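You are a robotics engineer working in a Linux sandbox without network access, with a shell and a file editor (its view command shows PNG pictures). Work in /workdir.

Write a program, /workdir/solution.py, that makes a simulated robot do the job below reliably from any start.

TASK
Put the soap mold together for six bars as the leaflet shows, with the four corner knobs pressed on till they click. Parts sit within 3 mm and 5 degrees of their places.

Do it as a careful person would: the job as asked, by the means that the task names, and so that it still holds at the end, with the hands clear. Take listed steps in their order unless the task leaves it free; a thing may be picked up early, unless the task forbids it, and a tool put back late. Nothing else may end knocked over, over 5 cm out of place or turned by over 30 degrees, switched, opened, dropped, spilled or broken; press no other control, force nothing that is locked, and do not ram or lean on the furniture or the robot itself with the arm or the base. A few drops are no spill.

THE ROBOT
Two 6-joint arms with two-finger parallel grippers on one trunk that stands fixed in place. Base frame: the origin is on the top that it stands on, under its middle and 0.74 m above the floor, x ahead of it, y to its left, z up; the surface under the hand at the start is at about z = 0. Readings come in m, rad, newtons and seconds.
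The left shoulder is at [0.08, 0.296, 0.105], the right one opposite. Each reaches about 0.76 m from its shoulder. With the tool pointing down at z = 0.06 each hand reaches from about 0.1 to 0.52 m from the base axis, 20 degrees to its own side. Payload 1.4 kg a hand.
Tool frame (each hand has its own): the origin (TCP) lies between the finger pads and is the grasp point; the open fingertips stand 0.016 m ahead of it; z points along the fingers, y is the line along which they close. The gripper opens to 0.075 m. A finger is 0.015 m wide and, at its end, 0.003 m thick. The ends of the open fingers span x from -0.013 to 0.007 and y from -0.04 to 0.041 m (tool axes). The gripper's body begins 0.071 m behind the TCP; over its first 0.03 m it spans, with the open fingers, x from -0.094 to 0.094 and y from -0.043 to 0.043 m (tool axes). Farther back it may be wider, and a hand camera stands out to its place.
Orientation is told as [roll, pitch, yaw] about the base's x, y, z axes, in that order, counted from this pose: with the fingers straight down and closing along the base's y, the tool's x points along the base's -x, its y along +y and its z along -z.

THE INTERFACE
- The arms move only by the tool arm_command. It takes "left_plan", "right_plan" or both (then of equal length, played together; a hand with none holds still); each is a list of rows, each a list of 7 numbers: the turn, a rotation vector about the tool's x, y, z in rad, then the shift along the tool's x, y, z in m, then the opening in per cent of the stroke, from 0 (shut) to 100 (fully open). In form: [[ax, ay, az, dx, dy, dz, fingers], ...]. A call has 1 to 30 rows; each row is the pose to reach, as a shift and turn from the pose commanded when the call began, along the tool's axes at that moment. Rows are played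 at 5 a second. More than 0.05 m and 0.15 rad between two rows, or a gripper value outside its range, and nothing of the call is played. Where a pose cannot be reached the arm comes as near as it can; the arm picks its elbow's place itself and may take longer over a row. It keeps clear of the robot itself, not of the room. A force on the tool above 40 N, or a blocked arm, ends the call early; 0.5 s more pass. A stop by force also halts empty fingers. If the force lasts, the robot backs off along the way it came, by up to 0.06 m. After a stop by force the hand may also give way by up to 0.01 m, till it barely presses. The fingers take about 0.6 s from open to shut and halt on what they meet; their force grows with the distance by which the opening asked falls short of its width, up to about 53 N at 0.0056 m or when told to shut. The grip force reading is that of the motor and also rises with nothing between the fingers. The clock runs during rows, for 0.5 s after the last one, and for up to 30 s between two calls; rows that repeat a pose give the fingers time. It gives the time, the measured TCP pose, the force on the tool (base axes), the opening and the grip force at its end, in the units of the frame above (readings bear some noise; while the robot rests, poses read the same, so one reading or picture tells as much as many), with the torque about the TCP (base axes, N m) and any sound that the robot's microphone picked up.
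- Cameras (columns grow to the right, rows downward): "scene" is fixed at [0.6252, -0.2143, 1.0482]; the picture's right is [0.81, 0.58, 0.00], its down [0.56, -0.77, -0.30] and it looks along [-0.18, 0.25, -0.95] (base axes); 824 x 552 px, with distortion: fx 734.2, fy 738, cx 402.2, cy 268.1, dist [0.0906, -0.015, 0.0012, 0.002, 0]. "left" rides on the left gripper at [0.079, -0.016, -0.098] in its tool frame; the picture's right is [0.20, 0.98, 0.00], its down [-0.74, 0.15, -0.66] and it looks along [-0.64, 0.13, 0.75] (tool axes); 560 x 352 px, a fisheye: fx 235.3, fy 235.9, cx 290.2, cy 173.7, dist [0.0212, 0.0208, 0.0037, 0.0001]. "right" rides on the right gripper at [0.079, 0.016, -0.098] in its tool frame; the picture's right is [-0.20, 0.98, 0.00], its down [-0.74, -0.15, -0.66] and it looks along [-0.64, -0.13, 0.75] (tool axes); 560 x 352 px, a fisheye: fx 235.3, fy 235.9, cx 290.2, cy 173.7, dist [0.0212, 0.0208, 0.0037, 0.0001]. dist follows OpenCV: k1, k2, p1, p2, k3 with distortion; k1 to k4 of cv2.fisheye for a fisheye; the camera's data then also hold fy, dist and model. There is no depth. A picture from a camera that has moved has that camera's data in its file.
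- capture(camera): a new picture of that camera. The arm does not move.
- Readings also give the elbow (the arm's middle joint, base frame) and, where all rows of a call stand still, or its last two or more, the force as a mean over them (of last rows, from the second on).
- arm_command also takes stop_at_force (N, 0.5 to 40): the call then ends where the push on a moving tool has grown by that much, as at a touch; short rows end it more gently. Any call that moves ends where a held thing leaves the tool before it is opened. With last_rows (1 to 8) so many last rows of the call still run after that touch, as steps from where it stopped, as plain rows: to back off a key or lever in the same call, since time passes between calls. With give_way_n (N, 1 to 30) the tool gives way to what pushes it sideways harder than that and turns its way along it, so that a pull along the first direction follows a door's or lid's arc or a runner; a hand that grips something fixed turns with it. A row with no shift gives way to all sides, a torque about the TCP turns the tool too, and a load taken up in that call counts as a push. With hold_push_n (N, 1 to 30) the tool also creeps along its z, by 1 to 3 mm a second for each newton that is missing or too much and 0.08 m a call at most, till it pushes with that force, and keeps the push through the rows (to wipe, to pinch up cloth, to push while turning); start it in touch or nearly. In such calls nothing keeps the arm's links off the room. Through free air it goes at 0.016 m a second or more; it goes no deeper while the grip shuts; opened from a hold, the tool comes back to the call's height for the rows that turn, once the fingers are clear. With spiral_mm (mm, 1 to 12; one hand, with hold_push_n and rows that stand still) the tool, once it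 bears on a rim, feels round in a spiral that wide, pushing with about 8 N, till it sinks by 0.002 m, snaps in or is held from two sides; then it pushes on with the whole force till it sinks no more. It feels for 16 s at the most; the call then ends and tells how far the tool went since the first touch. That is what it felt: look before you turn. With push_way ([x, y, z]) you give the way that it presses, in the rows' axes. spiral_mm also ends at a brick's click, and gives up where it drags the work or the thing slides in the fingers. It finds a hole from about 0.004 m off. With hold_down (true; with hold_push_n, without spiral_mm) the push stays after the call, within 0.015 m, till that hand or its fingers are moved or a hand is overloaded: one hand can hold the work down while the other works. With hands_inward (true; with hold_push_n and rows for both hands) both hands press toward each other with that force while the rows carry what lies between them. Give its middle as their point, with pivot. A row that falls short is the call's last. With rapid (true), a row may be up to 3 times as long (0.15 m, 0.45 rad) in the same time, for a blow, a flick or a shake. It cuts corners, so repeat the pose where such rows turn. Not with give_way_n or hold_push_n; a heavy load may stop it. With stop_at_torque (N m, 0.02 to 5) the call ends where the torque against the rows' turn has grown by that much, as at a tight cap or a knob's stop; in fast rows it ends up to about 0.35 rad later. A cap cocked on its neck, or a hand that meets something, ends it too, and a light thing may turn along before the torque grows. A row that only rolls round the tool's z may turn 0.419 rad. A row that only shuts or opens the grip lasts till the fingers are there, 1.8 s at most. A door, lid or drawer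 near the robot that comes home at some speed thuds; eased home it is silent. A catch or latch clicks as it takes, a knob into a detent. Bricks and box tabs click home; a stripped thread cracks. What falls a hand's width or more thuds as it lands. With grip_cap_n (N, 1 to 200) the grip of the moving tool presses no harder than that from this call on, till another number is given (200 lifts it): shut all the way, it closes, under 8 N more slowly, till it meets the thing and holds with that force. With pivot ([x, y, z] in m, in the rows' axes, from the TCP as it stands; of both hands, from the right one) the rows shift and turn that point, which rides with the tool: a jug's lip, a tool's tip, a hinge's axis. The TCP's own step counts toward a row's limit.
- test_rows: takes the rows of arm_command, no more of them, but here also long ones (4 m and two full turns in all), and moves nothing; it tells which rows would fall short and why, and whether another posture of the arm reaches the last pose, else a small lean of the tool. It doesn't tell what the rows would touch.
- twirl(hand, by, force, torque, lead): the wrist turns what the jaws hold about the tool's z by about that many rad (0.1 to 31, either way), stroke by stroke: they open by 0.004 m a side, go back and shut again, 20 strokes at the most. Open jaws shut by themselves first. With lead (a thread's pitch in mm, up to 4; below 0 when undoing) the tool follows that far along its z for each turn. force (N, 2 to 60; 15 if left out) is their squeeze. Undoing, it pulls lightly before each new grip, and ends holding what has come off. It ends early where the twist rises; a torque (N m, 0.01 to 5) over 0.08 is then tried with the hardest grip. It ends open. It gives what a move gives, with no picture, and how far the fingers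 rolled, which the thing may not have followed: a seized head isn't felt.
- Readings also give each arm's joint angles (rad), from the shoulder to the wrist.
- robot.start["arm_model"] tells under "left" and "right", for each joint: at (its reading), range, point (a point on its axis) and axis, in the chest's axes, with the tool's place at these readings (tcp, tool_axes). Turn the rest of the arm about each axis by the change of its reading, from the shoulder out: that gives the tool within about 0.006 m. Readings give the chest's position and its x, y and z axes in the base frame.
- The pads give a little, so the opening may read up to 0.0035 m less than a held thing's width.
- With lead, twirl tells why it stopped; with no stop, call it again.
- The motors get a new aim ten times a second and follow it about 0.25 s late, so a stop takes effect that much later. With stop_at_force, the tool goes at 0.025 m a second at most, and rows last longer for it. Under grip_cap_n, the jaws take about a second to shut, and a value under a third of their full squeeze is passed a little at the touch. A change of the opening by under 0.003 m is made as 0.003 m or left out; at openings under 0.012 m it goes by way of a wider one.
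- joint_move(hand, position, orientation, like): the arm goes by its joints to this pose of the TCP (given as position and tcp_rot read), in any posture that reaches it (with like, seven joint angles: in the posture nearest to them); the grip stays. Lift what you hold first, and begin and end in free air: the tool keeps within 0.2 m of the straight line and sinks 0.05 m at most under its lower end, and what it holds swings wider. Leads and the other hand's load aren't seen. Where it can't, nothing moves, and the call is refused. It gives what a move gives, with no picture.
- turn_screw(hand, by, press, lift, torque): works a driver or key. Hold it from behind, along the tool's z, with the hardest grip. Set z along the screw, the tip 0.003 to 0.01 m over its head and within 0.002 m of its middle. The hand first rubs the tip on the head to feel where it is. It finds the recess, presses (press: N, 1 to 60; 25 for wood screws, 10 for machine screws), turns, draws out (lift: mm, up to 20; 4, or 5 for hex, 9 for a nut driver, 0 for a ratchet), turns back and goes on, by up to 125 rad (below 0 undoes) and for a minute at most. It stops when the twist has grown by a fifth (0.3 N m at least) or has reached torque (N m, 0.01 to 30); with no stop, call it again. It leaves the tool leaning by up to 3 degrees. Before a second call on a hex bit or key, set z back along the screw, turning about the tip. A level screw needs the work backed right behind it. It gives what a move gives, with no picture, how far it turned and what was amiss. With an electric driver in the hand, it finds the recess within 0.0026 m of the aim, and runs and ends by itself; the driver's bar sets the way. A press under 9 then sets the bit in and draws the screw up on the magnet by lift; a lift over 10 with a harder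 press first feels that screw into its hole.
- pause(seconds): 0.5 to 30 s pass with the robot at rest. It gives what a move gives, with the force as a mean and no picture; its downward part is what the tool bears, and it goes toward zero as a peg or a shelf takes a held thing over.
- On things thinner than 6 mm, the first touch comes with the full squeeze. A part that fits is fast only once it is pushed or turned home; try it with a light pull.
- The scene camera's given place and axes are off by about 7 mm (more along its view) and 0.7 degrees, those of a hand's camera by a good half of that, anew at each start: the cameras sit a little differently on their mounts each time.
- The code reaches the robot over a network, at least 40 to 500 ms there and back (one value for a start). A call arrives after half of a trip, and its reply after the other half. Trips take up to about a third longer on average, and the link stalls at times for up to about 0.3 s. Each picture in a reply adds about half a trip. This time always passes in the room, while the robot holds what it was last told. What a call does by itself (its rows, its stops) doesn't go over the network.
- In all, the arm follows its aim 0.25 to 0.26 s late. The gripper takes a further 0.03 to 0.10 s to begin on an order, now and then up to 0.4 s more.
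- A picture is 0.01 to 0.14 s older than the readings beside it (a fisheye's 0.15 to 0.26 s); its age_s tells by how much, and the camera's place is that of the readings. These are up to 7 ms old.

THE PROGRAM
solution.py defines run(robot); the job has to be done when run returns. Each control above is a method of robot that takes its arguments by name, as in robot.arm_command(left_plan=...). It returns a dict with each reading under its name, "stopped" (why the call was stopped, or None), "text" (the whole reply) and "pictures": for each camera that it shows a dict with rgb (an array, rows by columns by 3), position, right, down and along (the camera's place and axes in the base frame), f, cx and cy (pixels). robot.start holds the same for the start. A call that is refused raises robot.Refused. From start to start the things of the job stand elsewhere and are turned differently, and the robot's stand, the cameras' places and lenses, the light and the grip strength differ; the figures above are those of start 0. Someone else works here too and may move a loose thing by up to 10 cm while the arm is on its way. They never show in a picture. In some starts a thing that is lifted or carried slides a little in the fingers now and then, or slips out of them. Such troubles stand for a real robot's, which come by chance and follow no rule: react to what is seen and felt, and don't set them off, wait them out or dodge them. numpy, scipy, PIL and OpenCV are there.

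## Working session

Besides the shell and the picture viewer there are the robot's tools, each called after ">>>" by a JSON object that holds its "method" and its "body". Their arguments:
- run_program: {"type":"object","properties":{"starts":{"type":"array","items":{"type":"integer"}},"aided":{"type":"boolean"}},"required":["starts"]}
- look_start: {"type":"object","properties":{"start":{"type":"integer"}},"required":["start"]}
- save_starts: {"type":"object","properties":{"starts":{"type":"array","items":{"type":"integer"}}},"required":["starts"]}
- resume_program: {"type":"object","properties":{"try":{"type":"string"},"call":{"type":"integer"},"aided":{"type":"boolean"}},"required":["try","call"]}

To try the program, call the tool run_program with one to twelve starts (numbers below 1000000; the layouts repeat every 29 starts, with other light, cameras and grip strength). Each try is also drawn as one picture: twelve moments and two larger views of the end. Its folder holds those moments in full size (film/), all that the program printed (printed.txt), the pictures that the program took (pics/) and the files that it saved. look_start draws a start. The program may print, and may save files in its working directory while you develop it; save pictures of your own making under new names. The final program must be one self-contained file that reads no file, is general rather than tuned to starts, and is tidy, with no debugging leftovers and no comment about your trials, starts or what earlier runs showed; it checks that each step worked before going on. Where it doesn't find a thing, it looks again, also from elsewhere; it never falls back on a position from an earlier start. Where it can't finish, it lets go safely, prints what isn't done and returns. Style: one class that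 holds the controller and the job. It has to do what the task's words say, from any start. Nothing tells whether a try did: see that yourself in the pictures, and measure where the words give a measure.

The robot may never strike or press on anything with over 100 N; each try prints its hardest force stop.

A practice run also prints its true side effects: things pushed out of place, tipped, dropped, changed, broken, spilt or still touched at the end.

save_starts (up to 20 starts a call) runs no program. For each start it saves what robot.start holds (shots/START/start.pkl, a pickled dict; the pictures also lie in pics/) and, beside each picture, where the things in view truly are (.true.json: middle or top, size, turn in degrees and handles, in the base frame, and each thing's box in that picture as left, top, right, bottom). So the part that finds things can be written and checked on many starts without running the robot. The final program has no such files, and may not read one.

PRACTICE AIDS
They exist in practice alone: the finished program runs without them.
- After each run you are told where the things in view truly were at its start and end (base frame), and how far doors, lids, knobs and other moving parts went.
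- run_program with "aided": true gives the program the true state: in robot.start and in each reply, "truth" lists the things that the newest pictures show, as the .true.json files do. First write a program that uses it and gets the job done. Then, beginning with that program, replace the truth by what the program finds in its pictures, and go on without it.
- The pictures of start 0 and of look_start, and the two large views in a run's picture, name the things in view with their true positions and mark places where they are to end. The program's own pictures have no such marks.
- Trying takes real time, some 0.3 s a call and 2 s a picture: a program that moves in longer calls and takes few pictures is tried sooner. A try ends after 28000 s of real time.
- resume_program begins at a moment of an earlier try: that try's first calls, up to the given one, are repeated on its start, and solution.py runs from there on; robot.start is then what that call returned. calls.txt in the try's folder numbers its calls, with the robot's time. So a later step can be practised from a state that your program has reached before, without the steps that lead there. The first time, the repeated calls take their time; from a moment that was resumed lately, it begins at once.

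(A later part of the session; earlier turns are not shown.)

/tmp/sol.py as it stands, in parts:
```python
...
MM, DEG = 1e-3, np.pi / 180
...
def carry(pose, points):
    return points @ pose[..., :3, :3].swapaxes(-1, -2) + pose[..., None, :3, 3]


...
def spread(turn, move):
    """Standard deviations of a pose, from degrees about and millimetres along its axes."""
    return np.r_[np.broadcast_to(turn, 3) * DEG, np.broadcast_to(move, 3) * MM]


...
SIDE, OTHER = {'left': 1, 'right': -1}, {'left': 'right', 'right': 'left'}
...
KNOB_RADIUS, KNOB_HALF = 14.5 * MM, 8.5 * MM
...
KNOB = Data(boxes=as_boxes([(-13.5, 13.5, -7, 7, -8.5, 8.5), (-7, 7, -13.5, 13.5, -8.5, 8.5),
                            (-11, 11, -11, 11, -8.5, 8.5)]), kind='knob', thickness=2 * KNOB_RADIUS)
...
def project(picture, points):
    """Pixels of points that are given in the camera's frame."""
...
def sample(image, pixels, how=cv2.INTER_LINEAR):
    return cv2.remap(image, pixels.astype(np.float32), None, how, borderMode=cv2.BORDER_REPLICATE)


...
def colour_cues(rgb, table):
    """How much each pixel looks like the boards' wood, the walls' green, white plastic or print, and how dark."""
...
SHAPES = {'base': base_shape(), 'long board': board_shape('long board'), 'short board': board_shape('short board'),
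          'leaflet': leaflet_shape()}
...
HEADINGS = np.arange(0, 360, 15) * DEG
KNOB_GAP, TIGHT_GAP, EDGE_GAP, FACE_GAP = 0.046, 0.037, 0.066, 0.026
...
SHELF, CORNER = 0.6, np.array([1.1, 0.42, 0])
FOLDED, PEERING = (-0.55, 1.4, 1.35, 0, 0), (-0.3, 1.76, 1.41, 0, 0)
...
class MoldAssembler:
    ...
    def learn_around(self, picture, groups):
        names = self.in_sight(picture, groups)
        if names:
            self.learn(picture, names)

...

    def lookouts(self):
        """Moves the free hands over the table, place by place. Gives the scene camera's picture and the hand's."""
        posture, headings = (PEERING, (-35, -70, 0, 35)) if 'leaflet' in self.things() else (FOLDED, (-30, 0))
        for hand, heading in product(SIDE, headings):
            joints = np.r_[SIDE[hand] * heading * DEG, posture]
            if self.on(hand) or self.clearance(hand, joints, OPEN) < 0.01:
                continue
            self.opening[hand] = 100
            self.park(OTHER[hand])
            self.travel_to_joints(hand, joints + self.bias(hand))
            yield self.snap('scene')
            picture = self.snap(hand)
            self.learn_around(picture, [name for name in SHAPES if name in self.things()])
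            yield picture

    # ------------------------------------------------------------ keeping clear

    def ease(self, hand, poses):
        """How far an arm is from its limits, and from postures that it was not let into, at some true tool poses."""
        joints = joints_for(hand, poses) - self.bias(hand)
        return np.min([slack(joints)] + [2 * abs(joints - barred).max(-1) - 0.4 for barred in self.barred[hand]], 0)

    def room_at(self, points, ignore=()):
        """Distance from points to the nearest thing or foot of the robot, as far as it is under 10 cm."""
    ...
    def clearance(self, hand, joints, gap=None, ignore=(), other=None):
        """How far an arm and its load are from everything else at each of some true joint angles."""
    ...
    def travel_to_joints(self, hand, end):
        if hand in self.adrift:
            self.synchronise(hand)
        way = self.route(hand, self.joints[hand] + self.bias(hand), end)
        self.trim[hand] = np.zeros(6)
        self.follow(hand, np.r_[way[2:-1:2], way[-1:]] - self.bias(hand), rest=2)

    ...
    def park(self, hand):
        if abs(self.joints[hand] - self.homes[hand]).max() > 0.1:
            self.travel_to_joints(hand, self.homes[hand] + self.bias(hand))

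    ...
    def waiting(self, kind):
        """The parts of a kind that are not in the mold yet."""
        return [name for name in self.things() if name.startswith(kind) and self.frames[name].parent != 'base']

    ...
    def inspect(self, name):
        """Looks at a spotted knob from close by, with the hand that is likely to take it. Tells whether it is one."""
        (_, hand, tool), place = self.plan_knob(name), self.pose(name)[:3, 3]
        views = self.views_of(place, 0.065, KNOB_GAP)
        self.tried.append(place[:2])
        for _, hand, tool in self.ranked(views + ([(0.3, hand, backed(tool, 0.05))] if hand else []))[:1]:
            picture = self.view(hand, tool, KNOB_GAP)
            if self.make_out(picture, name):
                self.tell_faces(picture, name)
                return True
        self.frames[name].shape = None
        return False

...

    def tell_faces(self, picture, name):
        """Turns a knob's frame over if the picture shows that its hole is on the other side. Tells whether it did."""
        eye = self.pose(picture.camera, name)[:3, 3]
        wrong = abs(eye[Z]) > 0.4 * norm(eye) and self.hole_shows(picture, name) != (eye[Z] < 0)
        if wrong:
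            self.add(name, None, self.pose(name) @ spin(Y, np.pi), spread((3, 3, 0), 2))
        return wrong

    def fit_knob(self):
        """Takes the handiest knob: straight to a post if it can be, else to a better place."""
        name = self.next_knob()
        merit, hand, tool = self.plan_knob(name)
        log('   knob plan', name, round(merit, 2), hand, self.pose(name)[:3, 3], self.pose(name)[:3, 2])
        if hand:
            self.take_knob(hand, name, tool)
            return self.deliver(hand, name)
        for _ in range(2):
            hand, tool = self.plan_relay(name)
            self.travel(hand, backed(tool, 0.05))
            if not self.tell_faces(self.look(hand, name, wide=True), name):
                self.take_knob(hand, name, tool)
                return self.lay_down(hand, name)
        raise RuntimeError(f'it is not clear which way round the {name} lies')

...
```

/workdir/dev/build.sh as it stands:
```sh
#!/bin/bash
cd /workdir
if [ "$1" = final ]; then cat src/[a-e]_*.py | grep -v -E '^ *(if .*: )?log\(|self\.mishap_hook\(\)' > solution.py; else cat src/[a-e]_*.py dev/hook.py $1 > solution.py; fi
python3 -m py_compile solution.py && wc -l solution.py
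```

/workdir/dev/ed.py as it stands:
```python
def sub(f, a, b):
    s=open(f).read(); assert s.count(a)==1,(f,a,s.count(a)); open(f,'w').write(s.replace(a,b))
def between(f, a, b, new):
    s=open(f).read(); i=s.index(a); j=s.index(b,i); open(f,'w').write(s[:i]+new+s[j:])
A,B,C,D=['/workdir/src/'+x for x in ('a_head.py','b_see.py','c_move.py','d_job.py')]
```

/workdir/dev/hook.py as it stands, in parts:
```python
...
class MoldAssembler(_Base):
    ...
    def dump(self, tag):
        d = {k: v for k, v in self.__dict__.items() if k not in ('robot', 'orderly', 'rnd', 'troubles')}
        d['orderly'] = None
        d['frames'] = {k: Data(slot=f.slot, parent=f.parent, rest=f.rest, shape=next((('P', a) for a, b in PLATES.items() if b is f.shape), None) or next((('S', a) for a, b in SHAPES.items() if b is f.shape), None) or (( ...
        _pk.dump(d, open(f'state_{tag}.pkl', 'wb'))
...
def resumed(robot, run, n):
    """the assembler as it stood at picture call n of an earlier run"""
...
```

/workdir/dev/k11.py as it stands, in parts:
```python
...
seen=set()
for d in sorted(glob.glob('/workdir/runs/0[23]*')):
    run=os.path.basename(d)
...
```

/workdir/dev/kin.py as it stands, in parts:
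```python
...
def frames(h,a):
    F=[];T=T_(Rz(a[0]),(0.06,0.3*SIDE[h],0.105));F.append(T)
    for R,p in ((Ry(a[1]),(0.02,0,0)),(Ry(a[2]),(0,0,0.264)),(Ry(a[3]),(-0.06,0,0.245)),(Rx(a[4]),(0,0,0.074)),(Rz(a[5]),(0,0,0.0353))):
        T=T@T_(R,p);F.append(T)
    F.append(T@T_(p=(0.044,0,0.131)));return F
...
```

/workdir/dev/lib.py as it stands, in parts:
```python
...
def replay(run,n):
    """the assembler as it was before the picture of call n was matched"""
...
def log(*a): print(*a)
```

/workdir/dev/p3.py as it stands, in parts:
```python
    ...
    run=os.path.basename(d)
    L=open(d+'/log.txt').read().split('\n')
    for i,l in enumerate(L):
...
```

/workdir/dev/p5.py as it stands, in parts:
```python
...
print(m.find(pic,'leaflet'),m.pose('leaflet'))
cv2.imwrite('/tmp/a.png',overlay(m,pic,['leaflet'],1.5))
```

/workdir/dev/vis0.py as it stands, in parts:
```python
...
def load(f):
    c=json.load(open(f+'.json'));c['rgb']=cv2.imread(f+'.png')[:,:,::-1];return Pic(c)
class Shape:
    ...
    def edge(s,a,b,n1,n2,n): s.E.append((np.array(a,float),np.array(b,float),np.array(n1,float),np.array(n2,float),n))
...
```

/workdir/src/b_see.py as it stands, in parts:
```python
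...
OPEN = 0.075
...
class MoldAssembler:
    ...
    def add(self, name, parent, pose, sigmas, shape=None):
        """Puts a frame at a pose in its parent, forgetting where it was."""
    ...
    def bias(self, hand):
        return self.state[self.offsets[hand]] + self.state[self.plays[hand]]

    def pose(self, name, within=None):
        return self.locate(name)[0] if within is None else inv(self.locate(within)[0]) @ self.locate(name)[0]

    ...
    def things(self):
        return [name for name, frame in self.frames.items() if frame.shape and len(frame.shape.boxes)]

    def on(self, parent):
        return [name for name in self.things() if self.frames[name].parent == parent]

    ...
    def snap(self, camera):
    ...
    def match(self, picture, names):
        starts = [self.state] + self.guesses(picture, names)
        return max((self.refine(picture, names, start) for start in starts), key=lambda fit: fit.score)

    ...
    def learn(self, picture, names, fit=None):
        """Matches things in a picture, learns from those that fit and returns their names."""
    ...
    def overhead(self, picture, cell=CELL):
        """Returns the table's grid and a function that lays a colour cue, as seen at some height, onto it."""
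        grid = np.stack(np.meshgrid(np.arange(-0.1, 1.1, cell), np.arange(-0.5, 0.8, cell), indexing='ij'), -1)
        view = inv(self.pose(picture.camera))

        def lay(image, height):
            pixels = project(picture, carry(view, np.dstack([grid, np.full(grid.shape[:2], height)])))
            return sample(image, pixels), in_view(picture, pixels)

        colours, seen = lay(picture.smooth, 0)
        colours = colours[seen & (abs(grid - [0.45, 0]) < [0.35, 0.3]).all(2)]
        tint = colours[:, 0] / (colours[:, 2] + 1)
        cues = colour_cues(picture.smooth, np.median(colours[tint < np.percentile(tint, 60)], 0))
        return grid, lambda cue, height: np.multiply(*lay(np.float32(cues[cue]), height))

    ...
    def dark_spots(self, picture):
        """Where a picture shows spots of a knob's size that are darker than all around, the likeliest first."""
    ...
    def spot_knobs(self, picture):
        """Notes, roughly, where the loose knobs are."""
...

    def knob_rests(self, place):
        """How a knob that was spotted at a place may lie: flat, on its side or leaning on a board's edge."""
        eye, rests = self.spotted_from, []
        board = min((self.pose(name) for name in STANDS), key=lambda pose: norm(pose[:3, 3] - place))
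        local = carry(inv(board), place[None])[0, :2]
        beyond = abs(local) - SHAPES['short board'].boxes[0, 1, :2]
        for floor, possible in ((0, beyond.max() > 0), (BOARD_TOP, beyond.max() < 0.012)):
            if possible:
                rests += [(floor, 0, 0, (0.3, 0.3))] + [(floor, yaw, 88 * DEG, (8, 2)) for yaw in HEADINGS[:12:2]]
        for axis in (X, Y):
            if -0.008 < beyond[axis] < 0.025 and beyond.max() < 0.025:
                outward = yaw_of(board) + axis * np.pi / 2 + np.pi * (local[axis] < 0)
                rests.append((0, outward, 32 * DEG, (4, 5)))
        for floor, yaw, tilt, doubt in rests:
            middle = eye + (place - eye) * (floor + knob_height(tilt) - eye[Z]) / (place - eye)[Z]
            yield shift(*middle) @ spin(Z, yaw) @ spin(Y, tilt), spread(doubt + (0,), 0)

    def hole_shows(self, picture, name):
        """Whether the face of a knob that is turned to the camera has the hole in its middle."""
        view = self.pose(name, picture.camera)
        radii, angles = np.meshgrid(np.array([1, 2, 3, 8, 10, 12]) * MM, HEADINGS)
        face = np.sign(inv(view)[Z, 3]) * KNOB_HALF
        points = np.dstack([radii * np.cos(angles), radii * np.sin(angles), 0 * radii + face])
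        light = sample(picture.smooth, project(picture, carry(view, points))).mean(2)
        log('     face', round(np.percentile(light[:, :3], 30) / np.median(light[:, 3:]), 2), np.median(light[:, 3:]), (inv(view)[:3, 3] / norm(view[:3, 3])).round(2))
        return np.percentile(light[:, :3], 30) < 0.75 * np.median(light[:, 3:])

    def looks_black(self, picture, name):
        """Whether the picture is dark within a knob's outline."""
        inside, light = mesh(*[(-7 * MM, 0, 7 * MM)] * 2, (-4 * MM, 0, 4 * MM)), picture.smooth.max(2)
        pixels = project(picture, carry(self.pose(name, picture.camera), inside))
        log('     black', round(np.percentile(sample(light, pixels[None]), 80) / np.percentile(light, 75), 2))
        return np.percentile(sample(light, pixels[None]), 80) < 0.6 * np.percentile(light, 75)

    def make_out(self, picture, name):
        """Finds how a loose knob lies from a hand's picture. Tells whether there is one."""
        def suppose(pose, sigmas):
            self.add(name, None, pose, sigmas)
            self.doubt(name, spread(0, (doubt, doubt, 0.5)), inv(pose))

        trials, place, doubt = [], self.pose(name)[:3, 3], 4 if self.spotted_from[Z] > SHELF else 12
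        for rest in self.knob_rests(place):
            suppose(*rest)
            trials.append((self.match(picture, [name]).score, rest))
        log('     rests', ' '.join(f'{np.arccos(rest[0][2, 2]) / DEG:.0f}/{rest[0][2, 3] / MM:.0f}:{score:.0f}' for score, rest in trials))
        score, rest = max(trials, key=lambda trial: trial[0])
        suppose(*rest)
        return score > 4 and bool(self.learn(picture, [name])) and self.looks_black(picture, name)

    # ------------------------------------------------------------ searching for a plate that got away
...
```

View /workdir/runs/034_start366/o581.jpg

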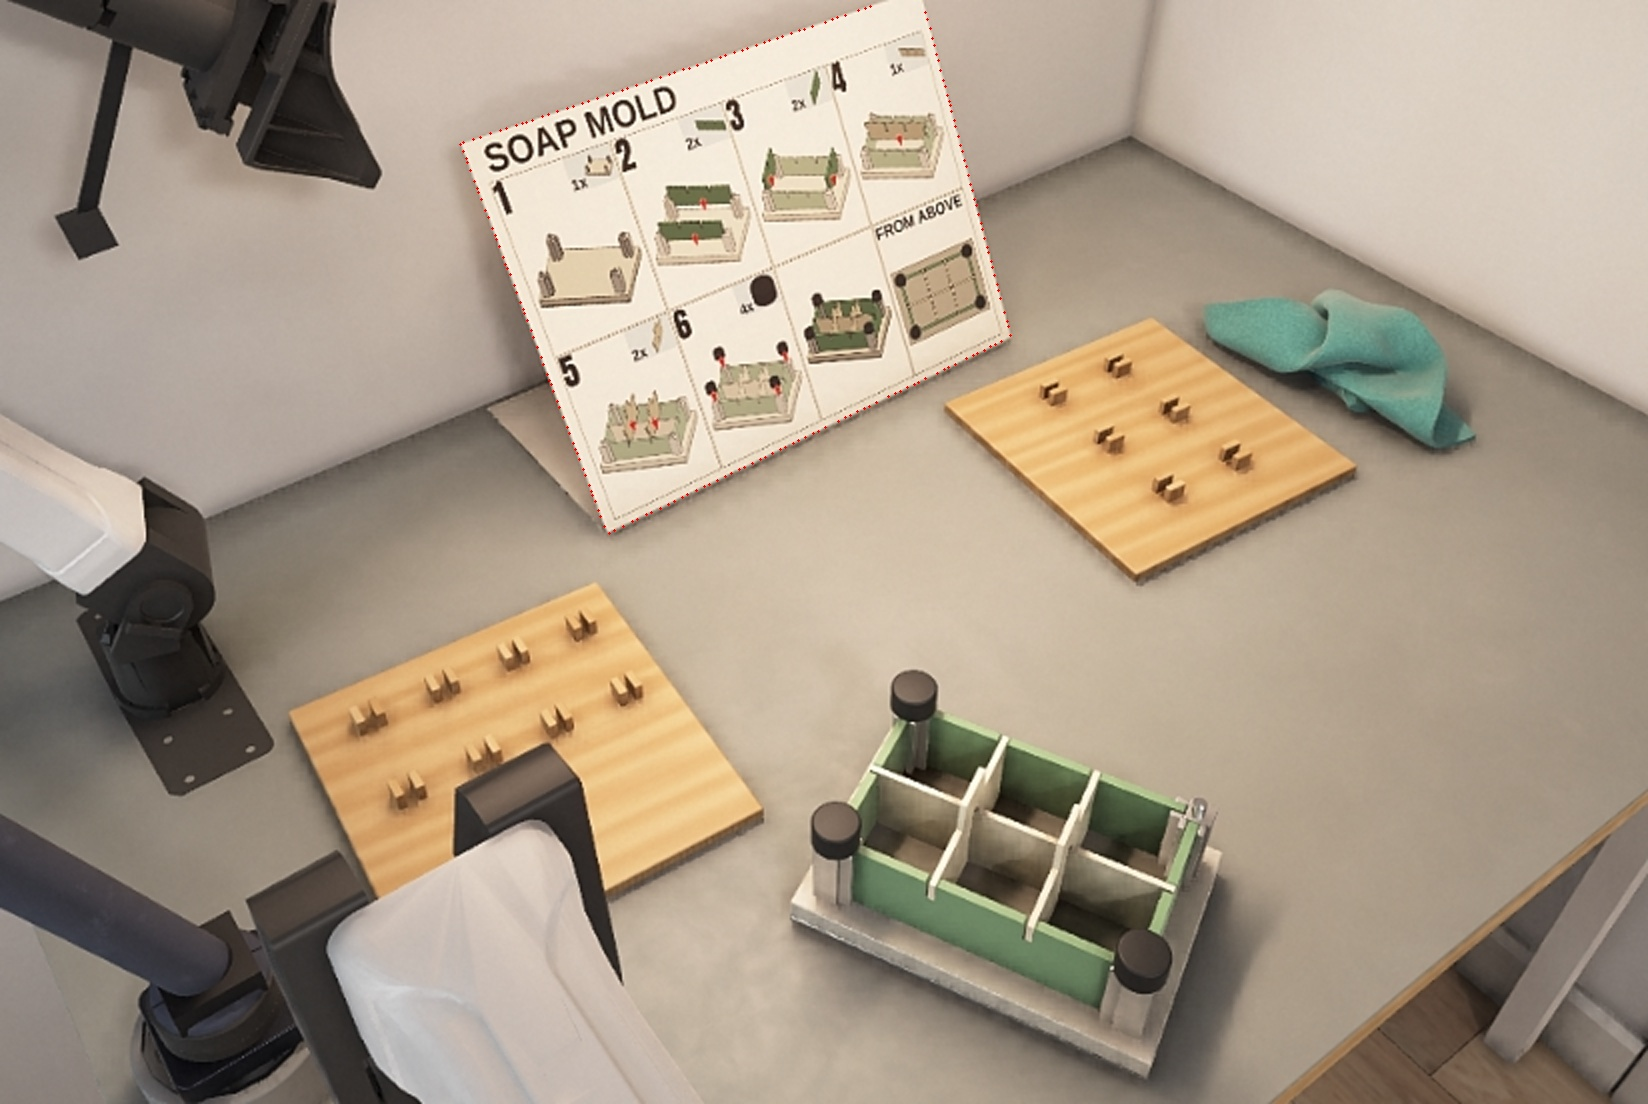

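```bash
cd /workdir/dev && export OMP_NUM_THREADS=1 OPENBLAS_NUM_THREADS=1 && ls ../runs/034_start366 | grep -E '^pic_(4[2-9]|5|6[01])' | tr '\n' ' '; cat > p7.py <<'EOF'
from lib import *
import lib
lib.log=log=lambda *a:None
ims=[]
for n in map(int,sys.argv[2:]):
    m,pic,names=replay(sys.argv[1],n)
    if pic.camera!='scene': m.learn(pic,[x for x in names if 'knob' not in x]) if [x for x in names if 'knob' not in x] else 0
    for k in m.waiting('knob'): m.frames[k].shape=None
    m.tried=[]
    try: sp=m.dark_spots(pic)
    except Exception as e: print(n,e); sp=np.zeros((0,3))
    print(n,pic.camera,m.pose(pic.camera)[:3,3],sp[:6,:2].round(3).tolist())
    im=np.uint8(pic.rgb[:,:,::-1]).copy()
    for i,u in enumerate(project(pic,carry(inv(m.pose(pic.camera)),sp))[:6] if len(sp) else []):
        cv2.circle(im,(int(u[0]),int(u[1])),12,(0,0,255),1);cv2.putText(im,str(i),(int(u[0])+12,int(u[1])),0,.5,(0,0,255),1)
    cv2.putText(im,str(n),(5,20),0,.6,(0,255,0),2)
    ims.append(cv2.resize(im,(560,352)))
while len(ims)%3: ims.append(0*ims[0])
cv2.imwrite('/tmp/a.png',np.vstack([np.hstack(ims[i:i+3]) for i in range(0,len(ims),3)]))
EOF
python3 p7.py 034_start366 548 556 565 564 567 598 605 610 617
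```

```text
pic_421.pkl pic_424.pkl pic_427.pkl pic_430.pkl pic_438.pkl pic_440.pkl pic_451.pkl pic_454.pkl pic_456.pkl pic_459.pkl pic_463.pkl pic_465.pkl pic_466.pkl pic_468.pkl pic_470.pkl pic_476.pkl pic_480.pkl pic_482.pkl pic_484.pkl pic_495.pkl pic_498.pkl pic_501.pkl pic_504.pkl pic_507.pkl pic_509.pkl pic_511.pkl pic_518.pkl pic_521.pkl pic_534.pkl pic_537.pkl pic_540.pkl pic_543.pkl pic_547.pkl pic_548.pkl pic_555.pkl pic_556.pkl pic_564.pkl pic_565.pkl pic_567.pkl pic_573.pkl pic_581.pkl pic_584.pkl pic_587.pkl pic_591.pkl pic_597.pkl pic_598.pkl pic_604.pkl pic_605.pkl pic_610.pkl pic_614.pkl pic_617.pkl pic_619.pkl 548 left camera [0.325 0.386 0.212] []
556 left camera [0.128 0.268 0.357] []
565 left camera [0.128 0.268 0.358] [[0.558, -0.202]]
564 right camera [ 0.212 -0.043  0.136] [[0.196, 0.06], [0.056, 0.036], [0.092, 0.016]]
567 right camera [ 0.451 -0.246  0.144] []
598 left camera [0.325 0.39  0.211] []
605 left camera [0.128 0.269 0.357] []
610 left camera [0.159 0.283 0.277] [[0.324, -0.07], [0.364, -0.048]]
617 right camera [ 0.139 -0.228  0.271] [[0.198, 0.06], [0.292, -0.13], [0.306, -0.162]]
```

View /tmp/a.png

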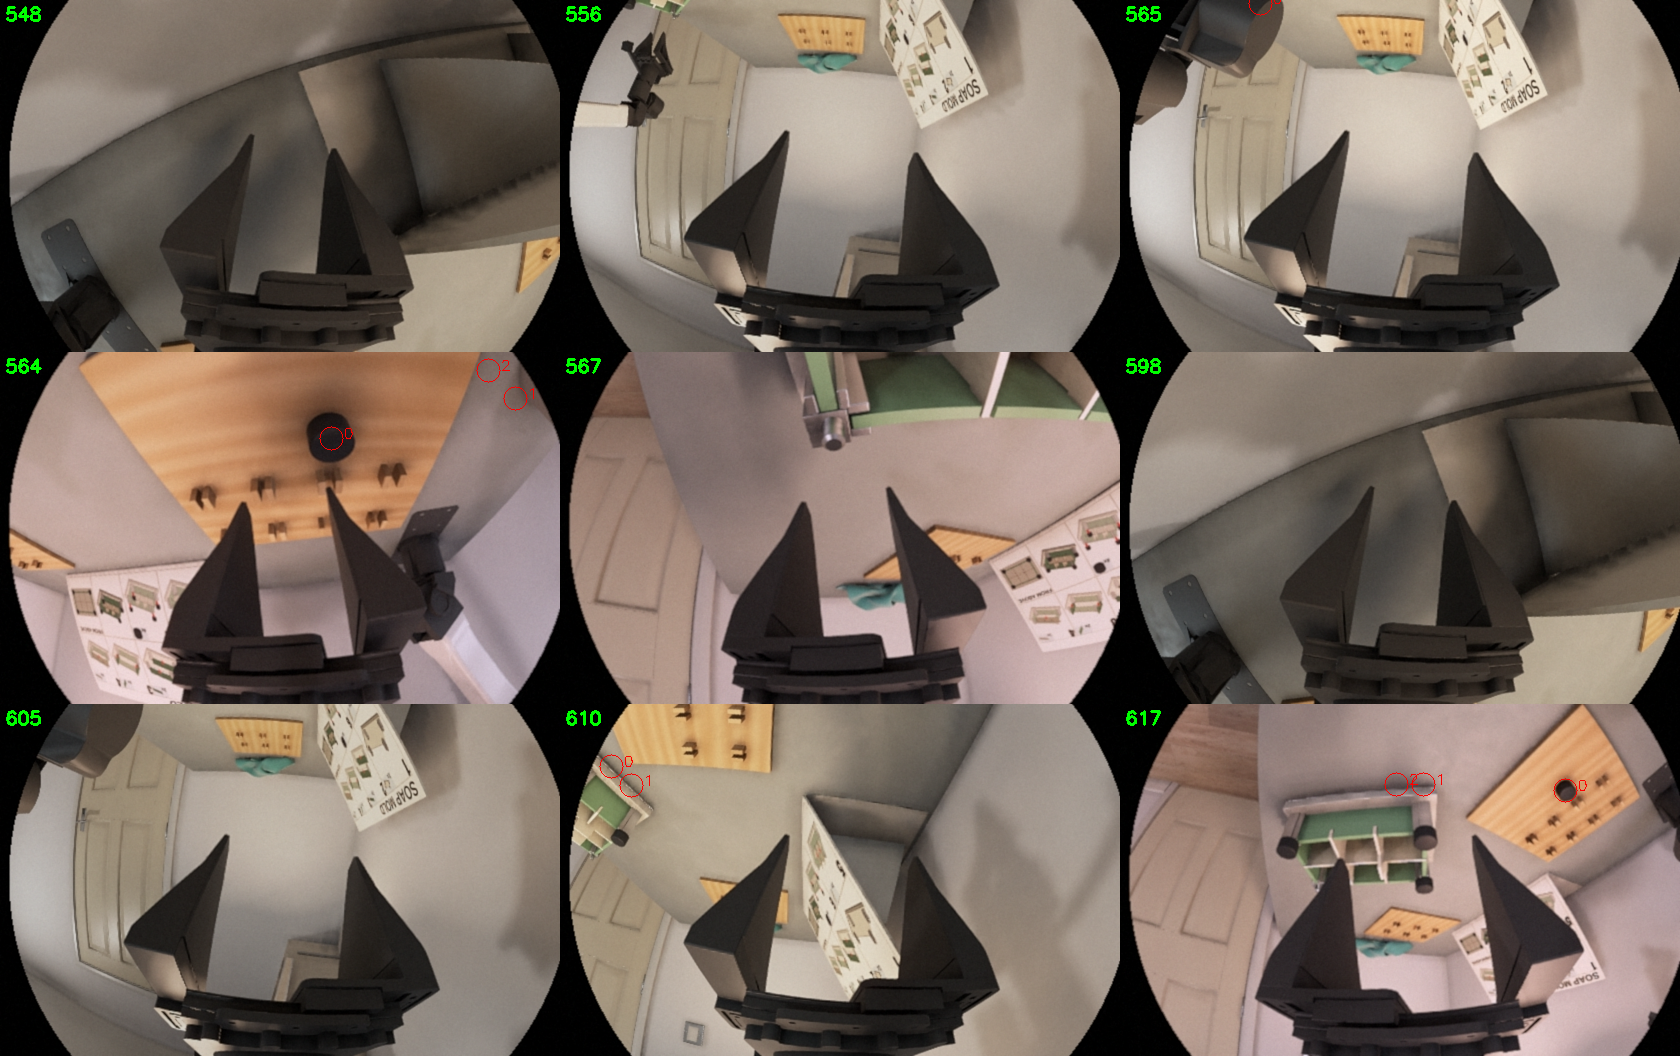

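```bash
cd /workdir/dev && export OMP_NUM_THREADS=1 OPENBLAS_NUM_THREADS=1 && cat > p8.py <<'EOF'
from lib import *
import lib,re
lib.log=log=lambda *a:None
ims=[]
for d in sorted(glob.glob('/workdir/runs/0[23]*')):
    if not os.path.exists(d+'/log.txt'): continue
    L=open(d+'/log.txt').read().split('\n');last=None
    for l in L:
        g=re.match(r'\s+#(\d+) t=\d+ (left|right) camera: (knob_\d)',l)
        if g: last=int(g[1]),g[3].replace('_',' ')
        g=re.match(r'\s+face ([\d.]+) \S+ \[(.*)\]',l)
        if g and last and 0.68<float(g[1])<0.90:
            z=float(g[2].split()[2])
            try:
                m,pic,names=replay(os.path.basename(d),last[0])
                u=project(pic,m.pose(last[1],pic.camera)[:3,3])
            except Exception as e: continue
            im=cv2.getRectSubPix(np.float32(pic.rgb[:,:,::-1]),(80,80),tuple(map(float,u)))
            im=cv2.resize(np.uint8(np.clip(im*2.5,0,255)),(240,240),interpolation=cv2.INTER_CUBIC)
            cv2.putText(im,f'{g[1]} z{abs(z):.2f}',(3,16),0,.6,(0,0,255),2)
            ims.append((abs(z),im))
ims=[i for _,i in sorted(ims,key=lambda t:t[0])]
print(len(ims))
while len(ims)%7: ims.append(0*ims[0])
cv2.imwrite('/tmp/a.png',np.vstack([np.hstack(ims[i:i+7]) for i in range(0,len(ims),7)]))
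EOF
python3 p8.py
```

```text
22
```

View /tmp/a.png

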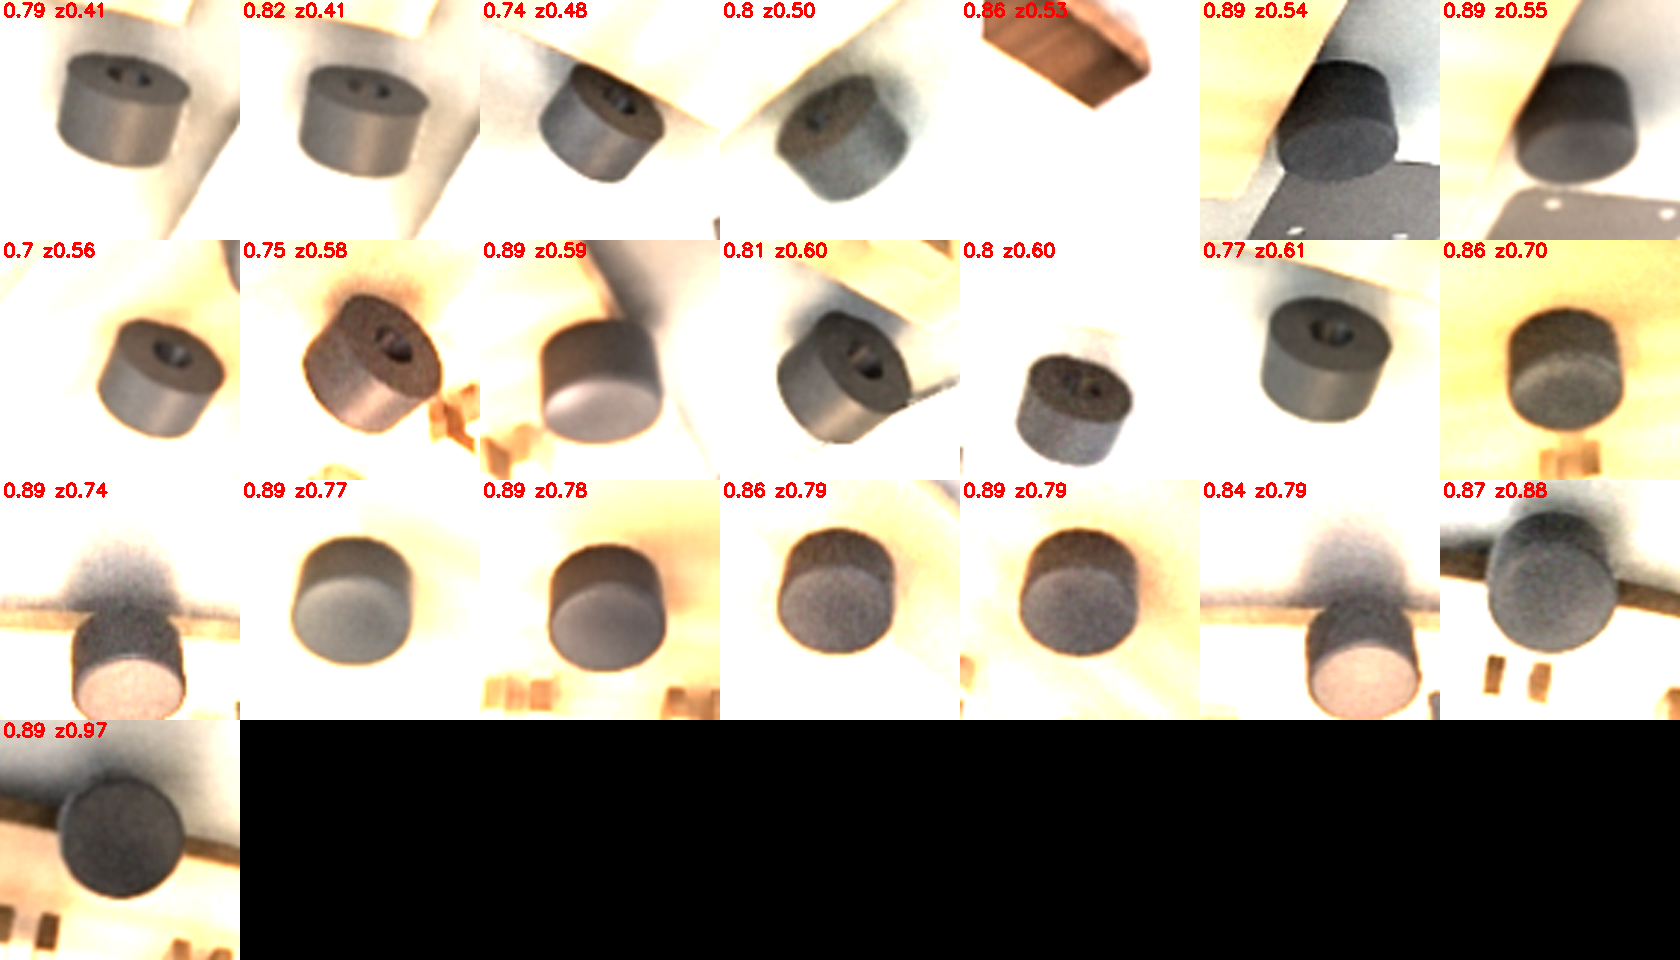

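```bash
cd /workdir/dev && export OMP_NUM_THREADS=1 OPENBLAS_NUM_THREADS=1 && cat > p9.py <<'EOF'
from lib import *
import lib,re
lib.log=log=lambda *a:None
ev=[]
for d in sorted(glob.glob('/workdir/runs/0[23]*')):
    if not os.path.exists(d+'/log.txt'): continue
    L=open(d+'/log.txt').read().split('\n');last=None
    for i,l in enumerate(L):
        g=re.match(r'\s+#(\d+) t=\d+ (left|right) camera: (knob_\d)',l)
        if g: last=int(g[1]),g[3].replace('_',' '),'rests' in L[i-1]
        g=re.match(r'\s+face ([\d.]+) \S+ \[(.*)\]',l)
        if g and last: ev.append((os.path.basename(d),*last,float(g[1]),abs(float(g[2].split()[2]))))
ev=[e for i,e in enumerate(ev) if e[4]<0.94 or e[5]<0.6 or i%8==0][int(sys.argv[1])::2]
out=[]
for run,n,name,first,r,z in ev:
    try:
        m,pic,names=replay(run,n)
        m.setbacks=0
        if first:
            if name not in names: m.learn(pic,names)
            if not m.make_out(pic,name): continue
        else: m.learn(pic,names)
    except Exception as e: continue
    view=m.pose(name,pic.camera)
    radii,angles=np.meshgrid(np.arange(0.5,13,0.5)*MM,HEADINGS)
    face=np.sign(inv(view)[Z,3])*KNOB_HALF
    pts=np.dstack([radii*np.cos(angles),radii*np.sin(angles),0*radii+face])
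    light=sample(pic.smooth,project(pic,carry(view,pts))).mean(2)
    out.append((run,n,r,z,light))
pickle.dump(out,open(f'/tmp/faces{sys.argv[1]}.pkl','wb'))
EOF
(timeout 560 python3 p9.py 0 & timeout 560 python3 p9.py 1; wait); ls -la /tmp/faces*; python3 - <<'EOF'
import pickle,numpy as np
E=sum((pickle.load(open(f'/tmp/faces{i}.pkl','rb')) for i in (0,1)),[])
R=np.arange(0.5,13,0.5)
hole=np.array([e[2]<0.83 for e in E]);print(len(E),hole.sum())
for rin in (3,4,5):
  for p in (5,10,20,30):
    for ro in ((7,10),(8,12),(7,12)):
      for q in (20,35,50):
        v=np.array([np.percentile(e[4][:,(R>=1)&(R<=rin)],p)/np.percentile(e[4][:,(R>=ro[0])&(R<=ro[1])],q) for e in E])
        a,b=np.sort(v[hole])[::-1][:3],np.sort(v[~hole])[:3]
        if b[1]-a[1]>0.1: print(rin,p,ro,q,a.round(2),b.round(2),round(b[0]-a[0],2),round(b[1]-a[1],2))
EOF
```

```text
-rw-r--r-- 1 agent agent 183209 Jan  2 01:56 /tmp/faces0.pkl
-rw-r--r-- 1 agent agent 185680 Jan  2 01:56 /tmp/faces1.pkl
149 27
3 5 (7, 10) 35 [0.78 0.77 0.77] [0.9  0.9  0.91] 0.12 0.13
3 5 (7, 10) 50 [0.71 0.7  0.7 ] [0.85 0.86 0.86] 0.14 0.16
3 5 (8, 12) 35 [0.75 0.71 0.7 ] [0.86 0.87 0.88] 0.12 0.16
3 5 (8, 12) 50 [0.68 0.67 0.67] [0.81 0.81 0.83] 0.13 0.14
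3 5 (7, 12) 35 [0.75 0.73 0.71] [0.88 0.88 0.89] 0.13 0.15
3 5 (7, 12) 50 [0.69 0.69 0.67] [0.83 0.84 0.84] 0.14 0.16
3 10 (7, 12) 50 [0.78 0.75 0.72] [0.85 0.86 0.86] 0.07 0.11
4 5 (7, 10) 20 [0.82 0.72 0.72] [0.92 0.93 0.94] 0.1 0.21
4 5 (7, 10) 35 [0.71 0.69 0.66] [0.89 0.9  0.9 ] 0.18 0.21
4 5 (7, 10) 50 [0.64 0.63 0.63] [0.84 0.85 0.85] 0.2 0.22
4 5 (8, 12) 20 [0.75 0.69 0.68] [0.91 0.92 0.92] 0.16 0.23
4 5 (8, 12) 35 [0.69 0.64 0.63] [0.86 0.86 0.88] 0.17 0.23
4 5 (8, 12) 50 [0.61 0.61 0.61] [0.8  0.81 0.82] 0.19 0.2
4 5 (7, 12) 20 [0.77 0.7  0.69] [0.92 0.92 0.93] 0.14 0.23
4 5 (7, 12) 35 [0.69 0.65 0.64] [0.87 0.88 0.88] 0.18 0.23
4 5 (7, 12) 50 [0.62 0.62 0.61] [0.82 0.83 0.84] 0.2 0.21
4 10 (7, 10) 20 [0.87 0.83 0.82] [0.93 0.93 0.94] 0.07 0.11
4 10 (7, 10) 35 [0.78 0.75 0.72] [0.91 0.91 0.91] 0.13 0.16
4 10 (7, 10) 50 [0.72 0.68 0.68] [0.86 0.86 0.87] 0.14 0.18
4 10 (8, 12) 20 [0.8  0.78 0.75] [0.92 0.92 0.93] 0.13 0.15
4 10 (8, 12) 35 [0.72 0.71 0.69] [0.88 0.88 0.89] 0.15 0.16
4 10 (8, 12) 50 [0.69 0.66 0.65] [0.81 0.83 0.84] 0.12 0.17
4 10 (7, 12) 20 [0.81 0.79 0.78] [0.93 0.93 0.94] 0.12 0.14
4 10 (7, 12) 35 [0.74 0.73 0.69] [0.89 0.9  0.9 ] 0.15 0.17
4 10 (7, 12) 50 [0.69 0.67 0.65] [0.84 0.85 0.85] 0.15 0.18
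4 20 (7, 12) 50 [0.77 0.76 0.71] [0.86 0.87 0.87] 0.09 0.11
5 5 (7, 10) 20 [0.83 0.72 0.72] [0.92 0.93 0.93] 0.09 0.21
5 5 (7, 10) 35 [0.72 0.66 0.66] [0.88 0.9  0.9 ] 0.16 0.23
5 5 (7, 10) 50 [0.64 0.63 0.61] [0.83 0.84 0.84] 0.18 0.21
5 5 (8, 12) 20 [0.76 0.68 0.66] [0.91 0.91 0.92] 0.15 0.23
5 5 (8, 12) 35 [0.69 0.64 0.6 ] [0.85 0.86 0.88] 0.15 0.22
5 5 (8, 12) 50 [0.62 0.61 0.58] [0.8  0.8  0.81] 0.18 0.2
5 5 (7, 12) 20 [0.78 0.69 0.68] [0.92 0.92 0.93] 0.14 0.23
5 5 (7, 12) 35 [0.69 0.64 0.62] [0.86 0.88 0.89] 0.17 0.23
5 5 (7, 12) 50 [0.62 0.62 0.59] [0.81 0.82 0.82] 0.19 0.2
5 10 (7, 10) 20 [0.89 0.83 0.8 ] [0.93 0.94 0.94] 0.05 0.1
5 10 (7, 10) 35 [0.77 0.76 0.72] [0.91 0.91 0.91] 0.14 0.15
5 10 (7, 10) 50 [0.71 0.69 0.68] [0.84 0.86 0.86] 0.13 0.17
5 10 (8, 12) 20 [0.81 0.76 0.75] [0.93 0.93 0.93] 0.11 0.17
5 10 (8, 12) 35 [0.74 0.7  0.68] [0.87 0.87 0.89] 0.13 0.17
5 10 (8, 12) 50 [0.68 0.66 0.66] [0.81 0.82 0.82] 0.14 0.15
5 10 (7, 12) 20 [0.83 0.79 0.78] [0.93 0.94 0.94] 0.1 0.14
5 10 (7, 12) 35 [0.74 0.72 0.69] [0.89 0.89 0.9 ] 0.14 0.17
5 10 (7, 12) 50 [0.68 0.67 0.67] [0.83 0.84 0.85] 0.14 0.17
5 20 (7, 10) 50 [0.77 0.75 0.73] [0.88 0.88 0.88] 0.11 0.13
5 20 (8, 12) 20 [0.88 0.83 0.81] [0.94 0.94 0.94] 0.06 0.11
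5 20 (8, 12) 35 [0.8  0.76 0.74] [0.89 0.89 0.91] 0.08 0.13
5 20 (8, 12) 50 [0.73 0.72 0.71] [0.83 0.84 0.86] 0.09 0.12
5 20 (7, 12) 35 [0.81 0.79 0.74] [0.9  0.91 0.92] 0.09 0.13
5 20 (7, 12) 50 [0.74 0.73 0.72] [0.86 0.86 0.87] 0.12 0.14
5 30 (8, 12) 35 [0.86 0.8  0.78] [0.9  0.91 0.92] 0.05 0.1
5 30 (7, 12) 50 [0.78 0.77 0.76] [0.87 0.88 0.88] 0.09 0.11
```

```bash
cd /workdir/dev && export OMP_NUM_THREADS=1 OPENBLAS_NUM_THREADS=1 && python3 - <<'EOF'
from ed import *
sub(B,"np.array([1, 2, 3, 8, 10, 12]) * MM, HEADINGS)","np.r_[1:4.1:0.5, 7:12] * MM, HEADINGS)")
sub(B,"round(np.percentile(light[:, :3], 30) / np.median(light[:, 3:]), 2), np.median(light[:, 3:]),","round(np.percentile(light[:, :7], 5) / np.median(light[:, 7:]), 2), np.median(light[:, 7:]),")
sub(B,"return np.percentile(light[:, :3], 30) < 0.75 * np.median(light[:, 3:])","return np.percentile(light[:, :7], 5) < 0.73 * np.median(light[:, 7:])")
sub(B,"""        colours = colours[seen & (abs(grid - [0.45, 0]) < [0.35, 0.3]).all(2)]
        tint = colours[:, 0] / (colours[:, 2] + 1)
        cues = colour_cues(picture.smooth, np.median(colours[tint < np.percentile(tint, 60)], 0))
""","""        middle = seen & (abs(grid - [0.45, 0]) < [0.35, 0.3]).all(2)
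        colours = colours[middle] if middle.sum() > 100 else picture.smooth.reshape(-1, 3)
        tint = colours[:, 0] / (colours[:, 2] + 1)
        cues = colour_cues(picture.smooth, np.median(colours[tint <= np.percentile(tint, 60)], 0) + 1)
""")
sub(B,"""    def knob_rests(self, place):
        \"\"\"How a knob that was spotted at a place may lie: flat, on its side or leaning on a board's edge.\"\"\"
        eye, rests = self.spotted_from, []
""","""    def knob_rests(self, place, eye):
        \"\"\"How a knob that an eye spotted at a place may lie: flat, on its side or leaning on a board's edge.\"\"\"
        rests = []
""")
sub(B,"""    def make_out(self, picture, name):
        \"\"\"Finds how a loose knob lies from a hand's picture. Tells whether there is one.\"\"\"
        def suppose(pose, sigmas):
            self.add(name, None, pose, sigmas)
            self.doubt(name, spread(0, (doubt, doubt, 0.5)), inv(pose))

        trials, place, doubt = [], self.pose(name)[:3, 3], 4 if self.spotted_from[Z] > SHELF else 12
        for rest in self.knob_rests(place):
""","""    def make_out(self, picture, name, place, eye):
        \"\"\"Finds from a hand's picture how a knob lies that an eye spotted at a place. Tells whether there is one.\"\"\"
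        def suppose(pose, sigmas):
            self.add(name, None, pose, sigmas, KNOB)
            self.doubt(name, spread(0, (doubt, doubt, 0.5)), inv(pose))

        trials, doubt = [], 4 if eye[Z] > SHELF else 12
        for rest in self.knob_rests(place, eye):
""")
sub(B,"""        suppose(*rest)
        return score > 4 and bool(self.learn(picture, [name])) and self.looks_black(picture, name)
""","""        suppose(*rest)
        if score > 4 and self.learn(picture, [name]) and self.looks_black(picture, name):
            self.tell_faces(picture, name)
            return True
        self.frames[name].shape = None
        return False
""")
sub(D,"""            picture = self.view(hand, tool, KNOB_GAP)
            if self.make_out(picture, name):
                self.tell_faces(picture, name)
                return True
        self.frames[name].shape = None
""","""            picture = self.view(hand, tool, KNOB_GAP)
            return self.make_out(picture, name, place, self.spotted_from) or any(
                self.make_out(picture, name, spot, self.pose(picture.camera)[:3, 3])
                for spot in self.dark_spots(picture)[:2] if norm(spot - place) < 0.08)
        self.frames[name].shape = None
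""")
s=open(D).read()
i=s.index("    def tell_faces(");j=s.index("    def fit_knob(")
tf=s[i:j];open(D,'w').write(s[:i]+s[j:])
sub(B,"    def looks_black(",tf+"    def looks_black(")
between(C,"    def lookouts(self):","    # ------------------------------------------------------------ keeping clear",'''    def lookouts(self):
        """Moves the free hands over the table, place by place. Gives the hand's picture and the scene camera's."""
        posture, headings = (PEERING, (-70, -35, 0, 35)) if 'leaflet' in self.things() else (FOLDED, (-30, 0))
        for heading, hand, own in product(headings, SIDE, (True, False)):
            joints = np.r_[SIDE[hand] * heading * DEG, posture]
            if self.on(hand) or self.clearance(hand, joints, OPEN) < 0.01:
                continue
            self.opening[hand] = 100
            self.park(OTHER[hand])
            self.travel_to_joints(hand, joints + self.bias(hand))
            picture = self.snap(hand if own else 'scene')
            self.learn_around(picture, [name for name in SHAPES if own and name in self.things()])
            yield picture

''')
EOF
cat > p10.py <<'EOF'
from lib import *
m,pic,names=replay('034_start366',564)
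m.learn(pic,names)
place=m.pose('knob 3')[:3,3]
print(place,m.tried, m.setbacks)
print(m.make_out(pic,'knob 3',place,m.spotted_from))
sp=m.dark_spots(pic);print(sp)
print(m.make_out(pic,'knob 3',sp[0],m.pose(pic.camera)[:3,3]),m.pose('knob 3'))
for hand in SIDE:
    print(hand,[round(float(m.clearance(hand,np.r_[SIDE[hand]*h*DEG,PEERING],OPEN)),3) for h in (-70,-35,0,35)],m.homes[hand])
m,pic,names=replay('034_start366',556);print(m.dark_spots(pic))
m,pic,names=replay('034_start366',573);print(m.dark_spots(pic))
EOF
python3 p10.py; cp /workdir/runs/034_start366/calls.txt /tmp/calls366.txt; sed -n 535,545p /tmp/calls366.txt | cut -c1-150; ls ex*.py | tail -5; tail -12 $(ls -t ex*.py | head -1)
```

```text
[0.228 0.078 0.016] [array([0.222, 0.036]), array([0.946, 0.046]), array([0.35 , 0.402]), array([ 0.578, -0.384]), array([0.228, 0.078])] 0
     rests 0/18:-4 88/25:8 88/25:0 88/25:-5 88/25:1 88/25:-3 88/25:-1
     black 0.84
False
[[0.196 0.06  0.016]
 [0.056 0.036 0.016]
 [0.092 0.014 0.016]]
     rests 0/19:38 88/25:-2 88/25:-3 88/25:2 88/25:14 88/25:12 88/25:-1
     black 0.18
     face 0.94 30.295761 [ 0.09 -0.64  0.76]
True [[ 1.    -0.    -0.001  0.198]
 [-0.     1.    -0.     0.057]
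 [ 0.001  0.     1.     0.019]
 [ 0.     0.     0.     1.   ]]
left [0.016, 0.037, 0.04, -0.085] [-0.209 -0.55   1.4    1.35   0.     0.   ]
right [0.083, 0.083, 0.083, 0.083] [-1.571 -0.3    1.76   1.41   0.     0.   ]
[]
[]
535 1265.5 s arm_command
536 1267.8 s arm_command
537 1268.1 s capture
538 1276.7 s arm_command
539 1282.1 s arm_command
540 1282.3 s capture
541 1290.4 s arm_command
542 1296.2 s arm_command
543 1296.4 s capture
544 1301.7 s arm_command
545 1301.9 s capture
ex7.py
ex8.py
ex9.py
exk.py
exlib.py
Dropping.fit_plate = _fit_plate
def _fit_knob(self): raise KeyboardInterrupt('plates done')
Dropping.fit_knob = _fit_knob
def run(robot):
    m = Dropping(robot)
    m.rnd, m.drops = np.random.default_rng(int(robot.start['pictures']['scene']['rgb'].sum()) % 100000), 0
    try:
        m.run()
    except BaseException:
        log(_tb.format_exc())
        print(_tb.format_exc().split('\n')[-2])
    log('clock', m.reading['clock'], 'cpu', _time.process_time())
```

```bash
cd /workdir/dev && grep -l resumed ex*.py | tail -3; grep -A8 "resumed(" $(grep -l resumed ex*.py | tail -1) | head -14; cat > exr.py <<'EOF'
def run(robot):
    m = resumed(robot, '034_start366', 537)
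    m.orderly = None
    try:
        for picture in m.lookouts():
            m.spot_knobs(picture)
            log('lookout', picture.camera, picture.n, [m.pose(k)[:2, 3] for k in m.waiting('knob')])
            for k in m.waiting('knob'): m.frames[k].shape = None
        m.run()
    except BaseException:
        log(_tb.format_exc())
        print(_tb.format_exc().split('\n')[-2])
    log('clock', m.reading['clock'], 'cpu', _time.process_time())
EOF
sed -n 478,490p ../runs/034_start366/log.txt | cut -c1-140; ./build.sh dev/exr.py
```

```text
ex11.py
ex12.py
ex6.py
    m = resumed(robot, '014_start0', 22)
    m.survey()
    hand = 'left'
    m.opening[hand] = 100
    def grip(tilt): return shift(-0.104, 0.04, BOARD_TOP) @ pointing(0, tilt * DEG) @ shift(-7 * MM, 0, -16 * MM)
    for F in (8, 14, 20):
        B = m.pose('long board')
        tilt = next(t for t in range(20, 60, 2) if m.hover_ease(hand, B @ grip(t), 0.02) > 0.06)
        g = grip(tilt)
   end knob 2 [ 0.7  0.6 -0.   0.2  0.1 -0.1]
> survey #534 t=1258 []
  #537 t=1268 scene: base=0.75/384 long_wall_0=0.90/100 long_wall_1=0.95/113 long_divider_2=0.92/131 short_wall_0=0.73/36 short_wall_1=0.88/
  #537 t=1268 scene: long_board=0.85/336
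  #537 t=1268 scene: short_board=0.79/390
  #537 t=1268 scene: leaflet=0.99/204
   at base [ 0.412 -0.174] 117 | long board [0.795 0.081] -4 | short board [0.22 0.09] -4 knobs 1
> fit_knob #537 t=1268 []
> inspect #537 t=1268 ['knob 3']
  #540 t=1282 right camera: base=0.68/205 short_wall_0=0.89/60 long_board=0.71/141 short_board=0.71/458
     rests 0/19:-3 88/25:-7 88/25:-7 88/25:-4 88/25:-10 88/25:-10 88/25:-3
> survey #540 t=1282 []
  #543 t=1296 scene: base=0.75/384 long_wall_0=0.90/100 long_wall_1=0.96/113 long_divider_2=0.92/131 short_wall_0=0.73/36 short_wall_1=0.88/
2337 solution.py
```

>>> {"method": "resume_program", "body": {"try": "034_start366", "call": 537}}

```text
start 366: the program ran to its end; ended at 1442 s after 72 calls; force stops 0; side effects: none; picture: runs/035_start366/film.png
truly, at the start (base frame, m): soap mold base middle [0.505, 0.035, 0.042], turned -111.0 degrees; long mold wall middle [0.786, 0.028, 0.035], turned -2.0 degrees; short mold wall middle [0.153, 0.138, 0.035], turned 90.0 degrees; cross divider middle [0.257, 0.138, 0.045], turned 90.0 degrees; long mold wall middle [0.788, 0.098, 0.035], turned -2.0 degrees; short mold wall middle [0.205, 0.138, 0.035], turned 90.0 degrees; cross divider middle [0.309, 0.138, 0.045], turned 90.0 degrees; long divider middle [0.79, 0.168, 0.035], turned -2.0 degrees; corner knob middle [0.101, 0.082, 0.015], turned 26.0 degrees; corner knob middle [0.202, 0.058, 0.019], turned -100.0 degrees; corner knob middle [0.171, 0.221, 0.015], turned -104.0 degrees; corner knob middle [0.257, 0.037, 0.019], turned -171.0 degrees; soap mold leaflet middle [0.584, 0.343, 0.133], turned 1.0 degrees; parts board middle [0.225, 0.093, 0.012], turned 0.0 degrees; parts board middle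 [0.788, 0.093, 0.012], turned -2.0 degrees
truly, at the end (base frame, m): soap mold base middle [0.408, -0.173, 0.042], turned -63.0 degrees; long mold wall middle [0.459, -0.147, 0.047], turned -63.0 degrees; short mold wall middle [0.367, -0.092, 0.047], turned 27.0 degrees; cross divider middle [0.395, -0.147, 0.057], turned 27.0 degrees; long mold wall middle [0.359, -0.198, 0.047], turned -63.0 degrees; short mold wall middle [0.449, -0.253, 0.047], turned 27.0 degrees; cross divider middle [0.422, -0.199, 0.057], turned 27.0 degrees; long divider middle [0.409, -0.172, 0.047], turned -63.0 degrees; corner knob middle [0.418, -0.067, 0.081], turned -73.0 degrees; corner knob middle [0.499, -0.228, 0.081], turned -156.0 degrees; corner knob middle [0.399, -0.278, 0.081], turned -32.0 degrees; corner knob middle [0.318, -0.118, 0.081], turned 164.0 degrees; parts board middle [0.216, 0.09, 0.012], turned -4.0 degrees; soap mold leaflet middle [0.584, 0.343, 0.133], turned 1.0 degrees
The mold is put together.
```

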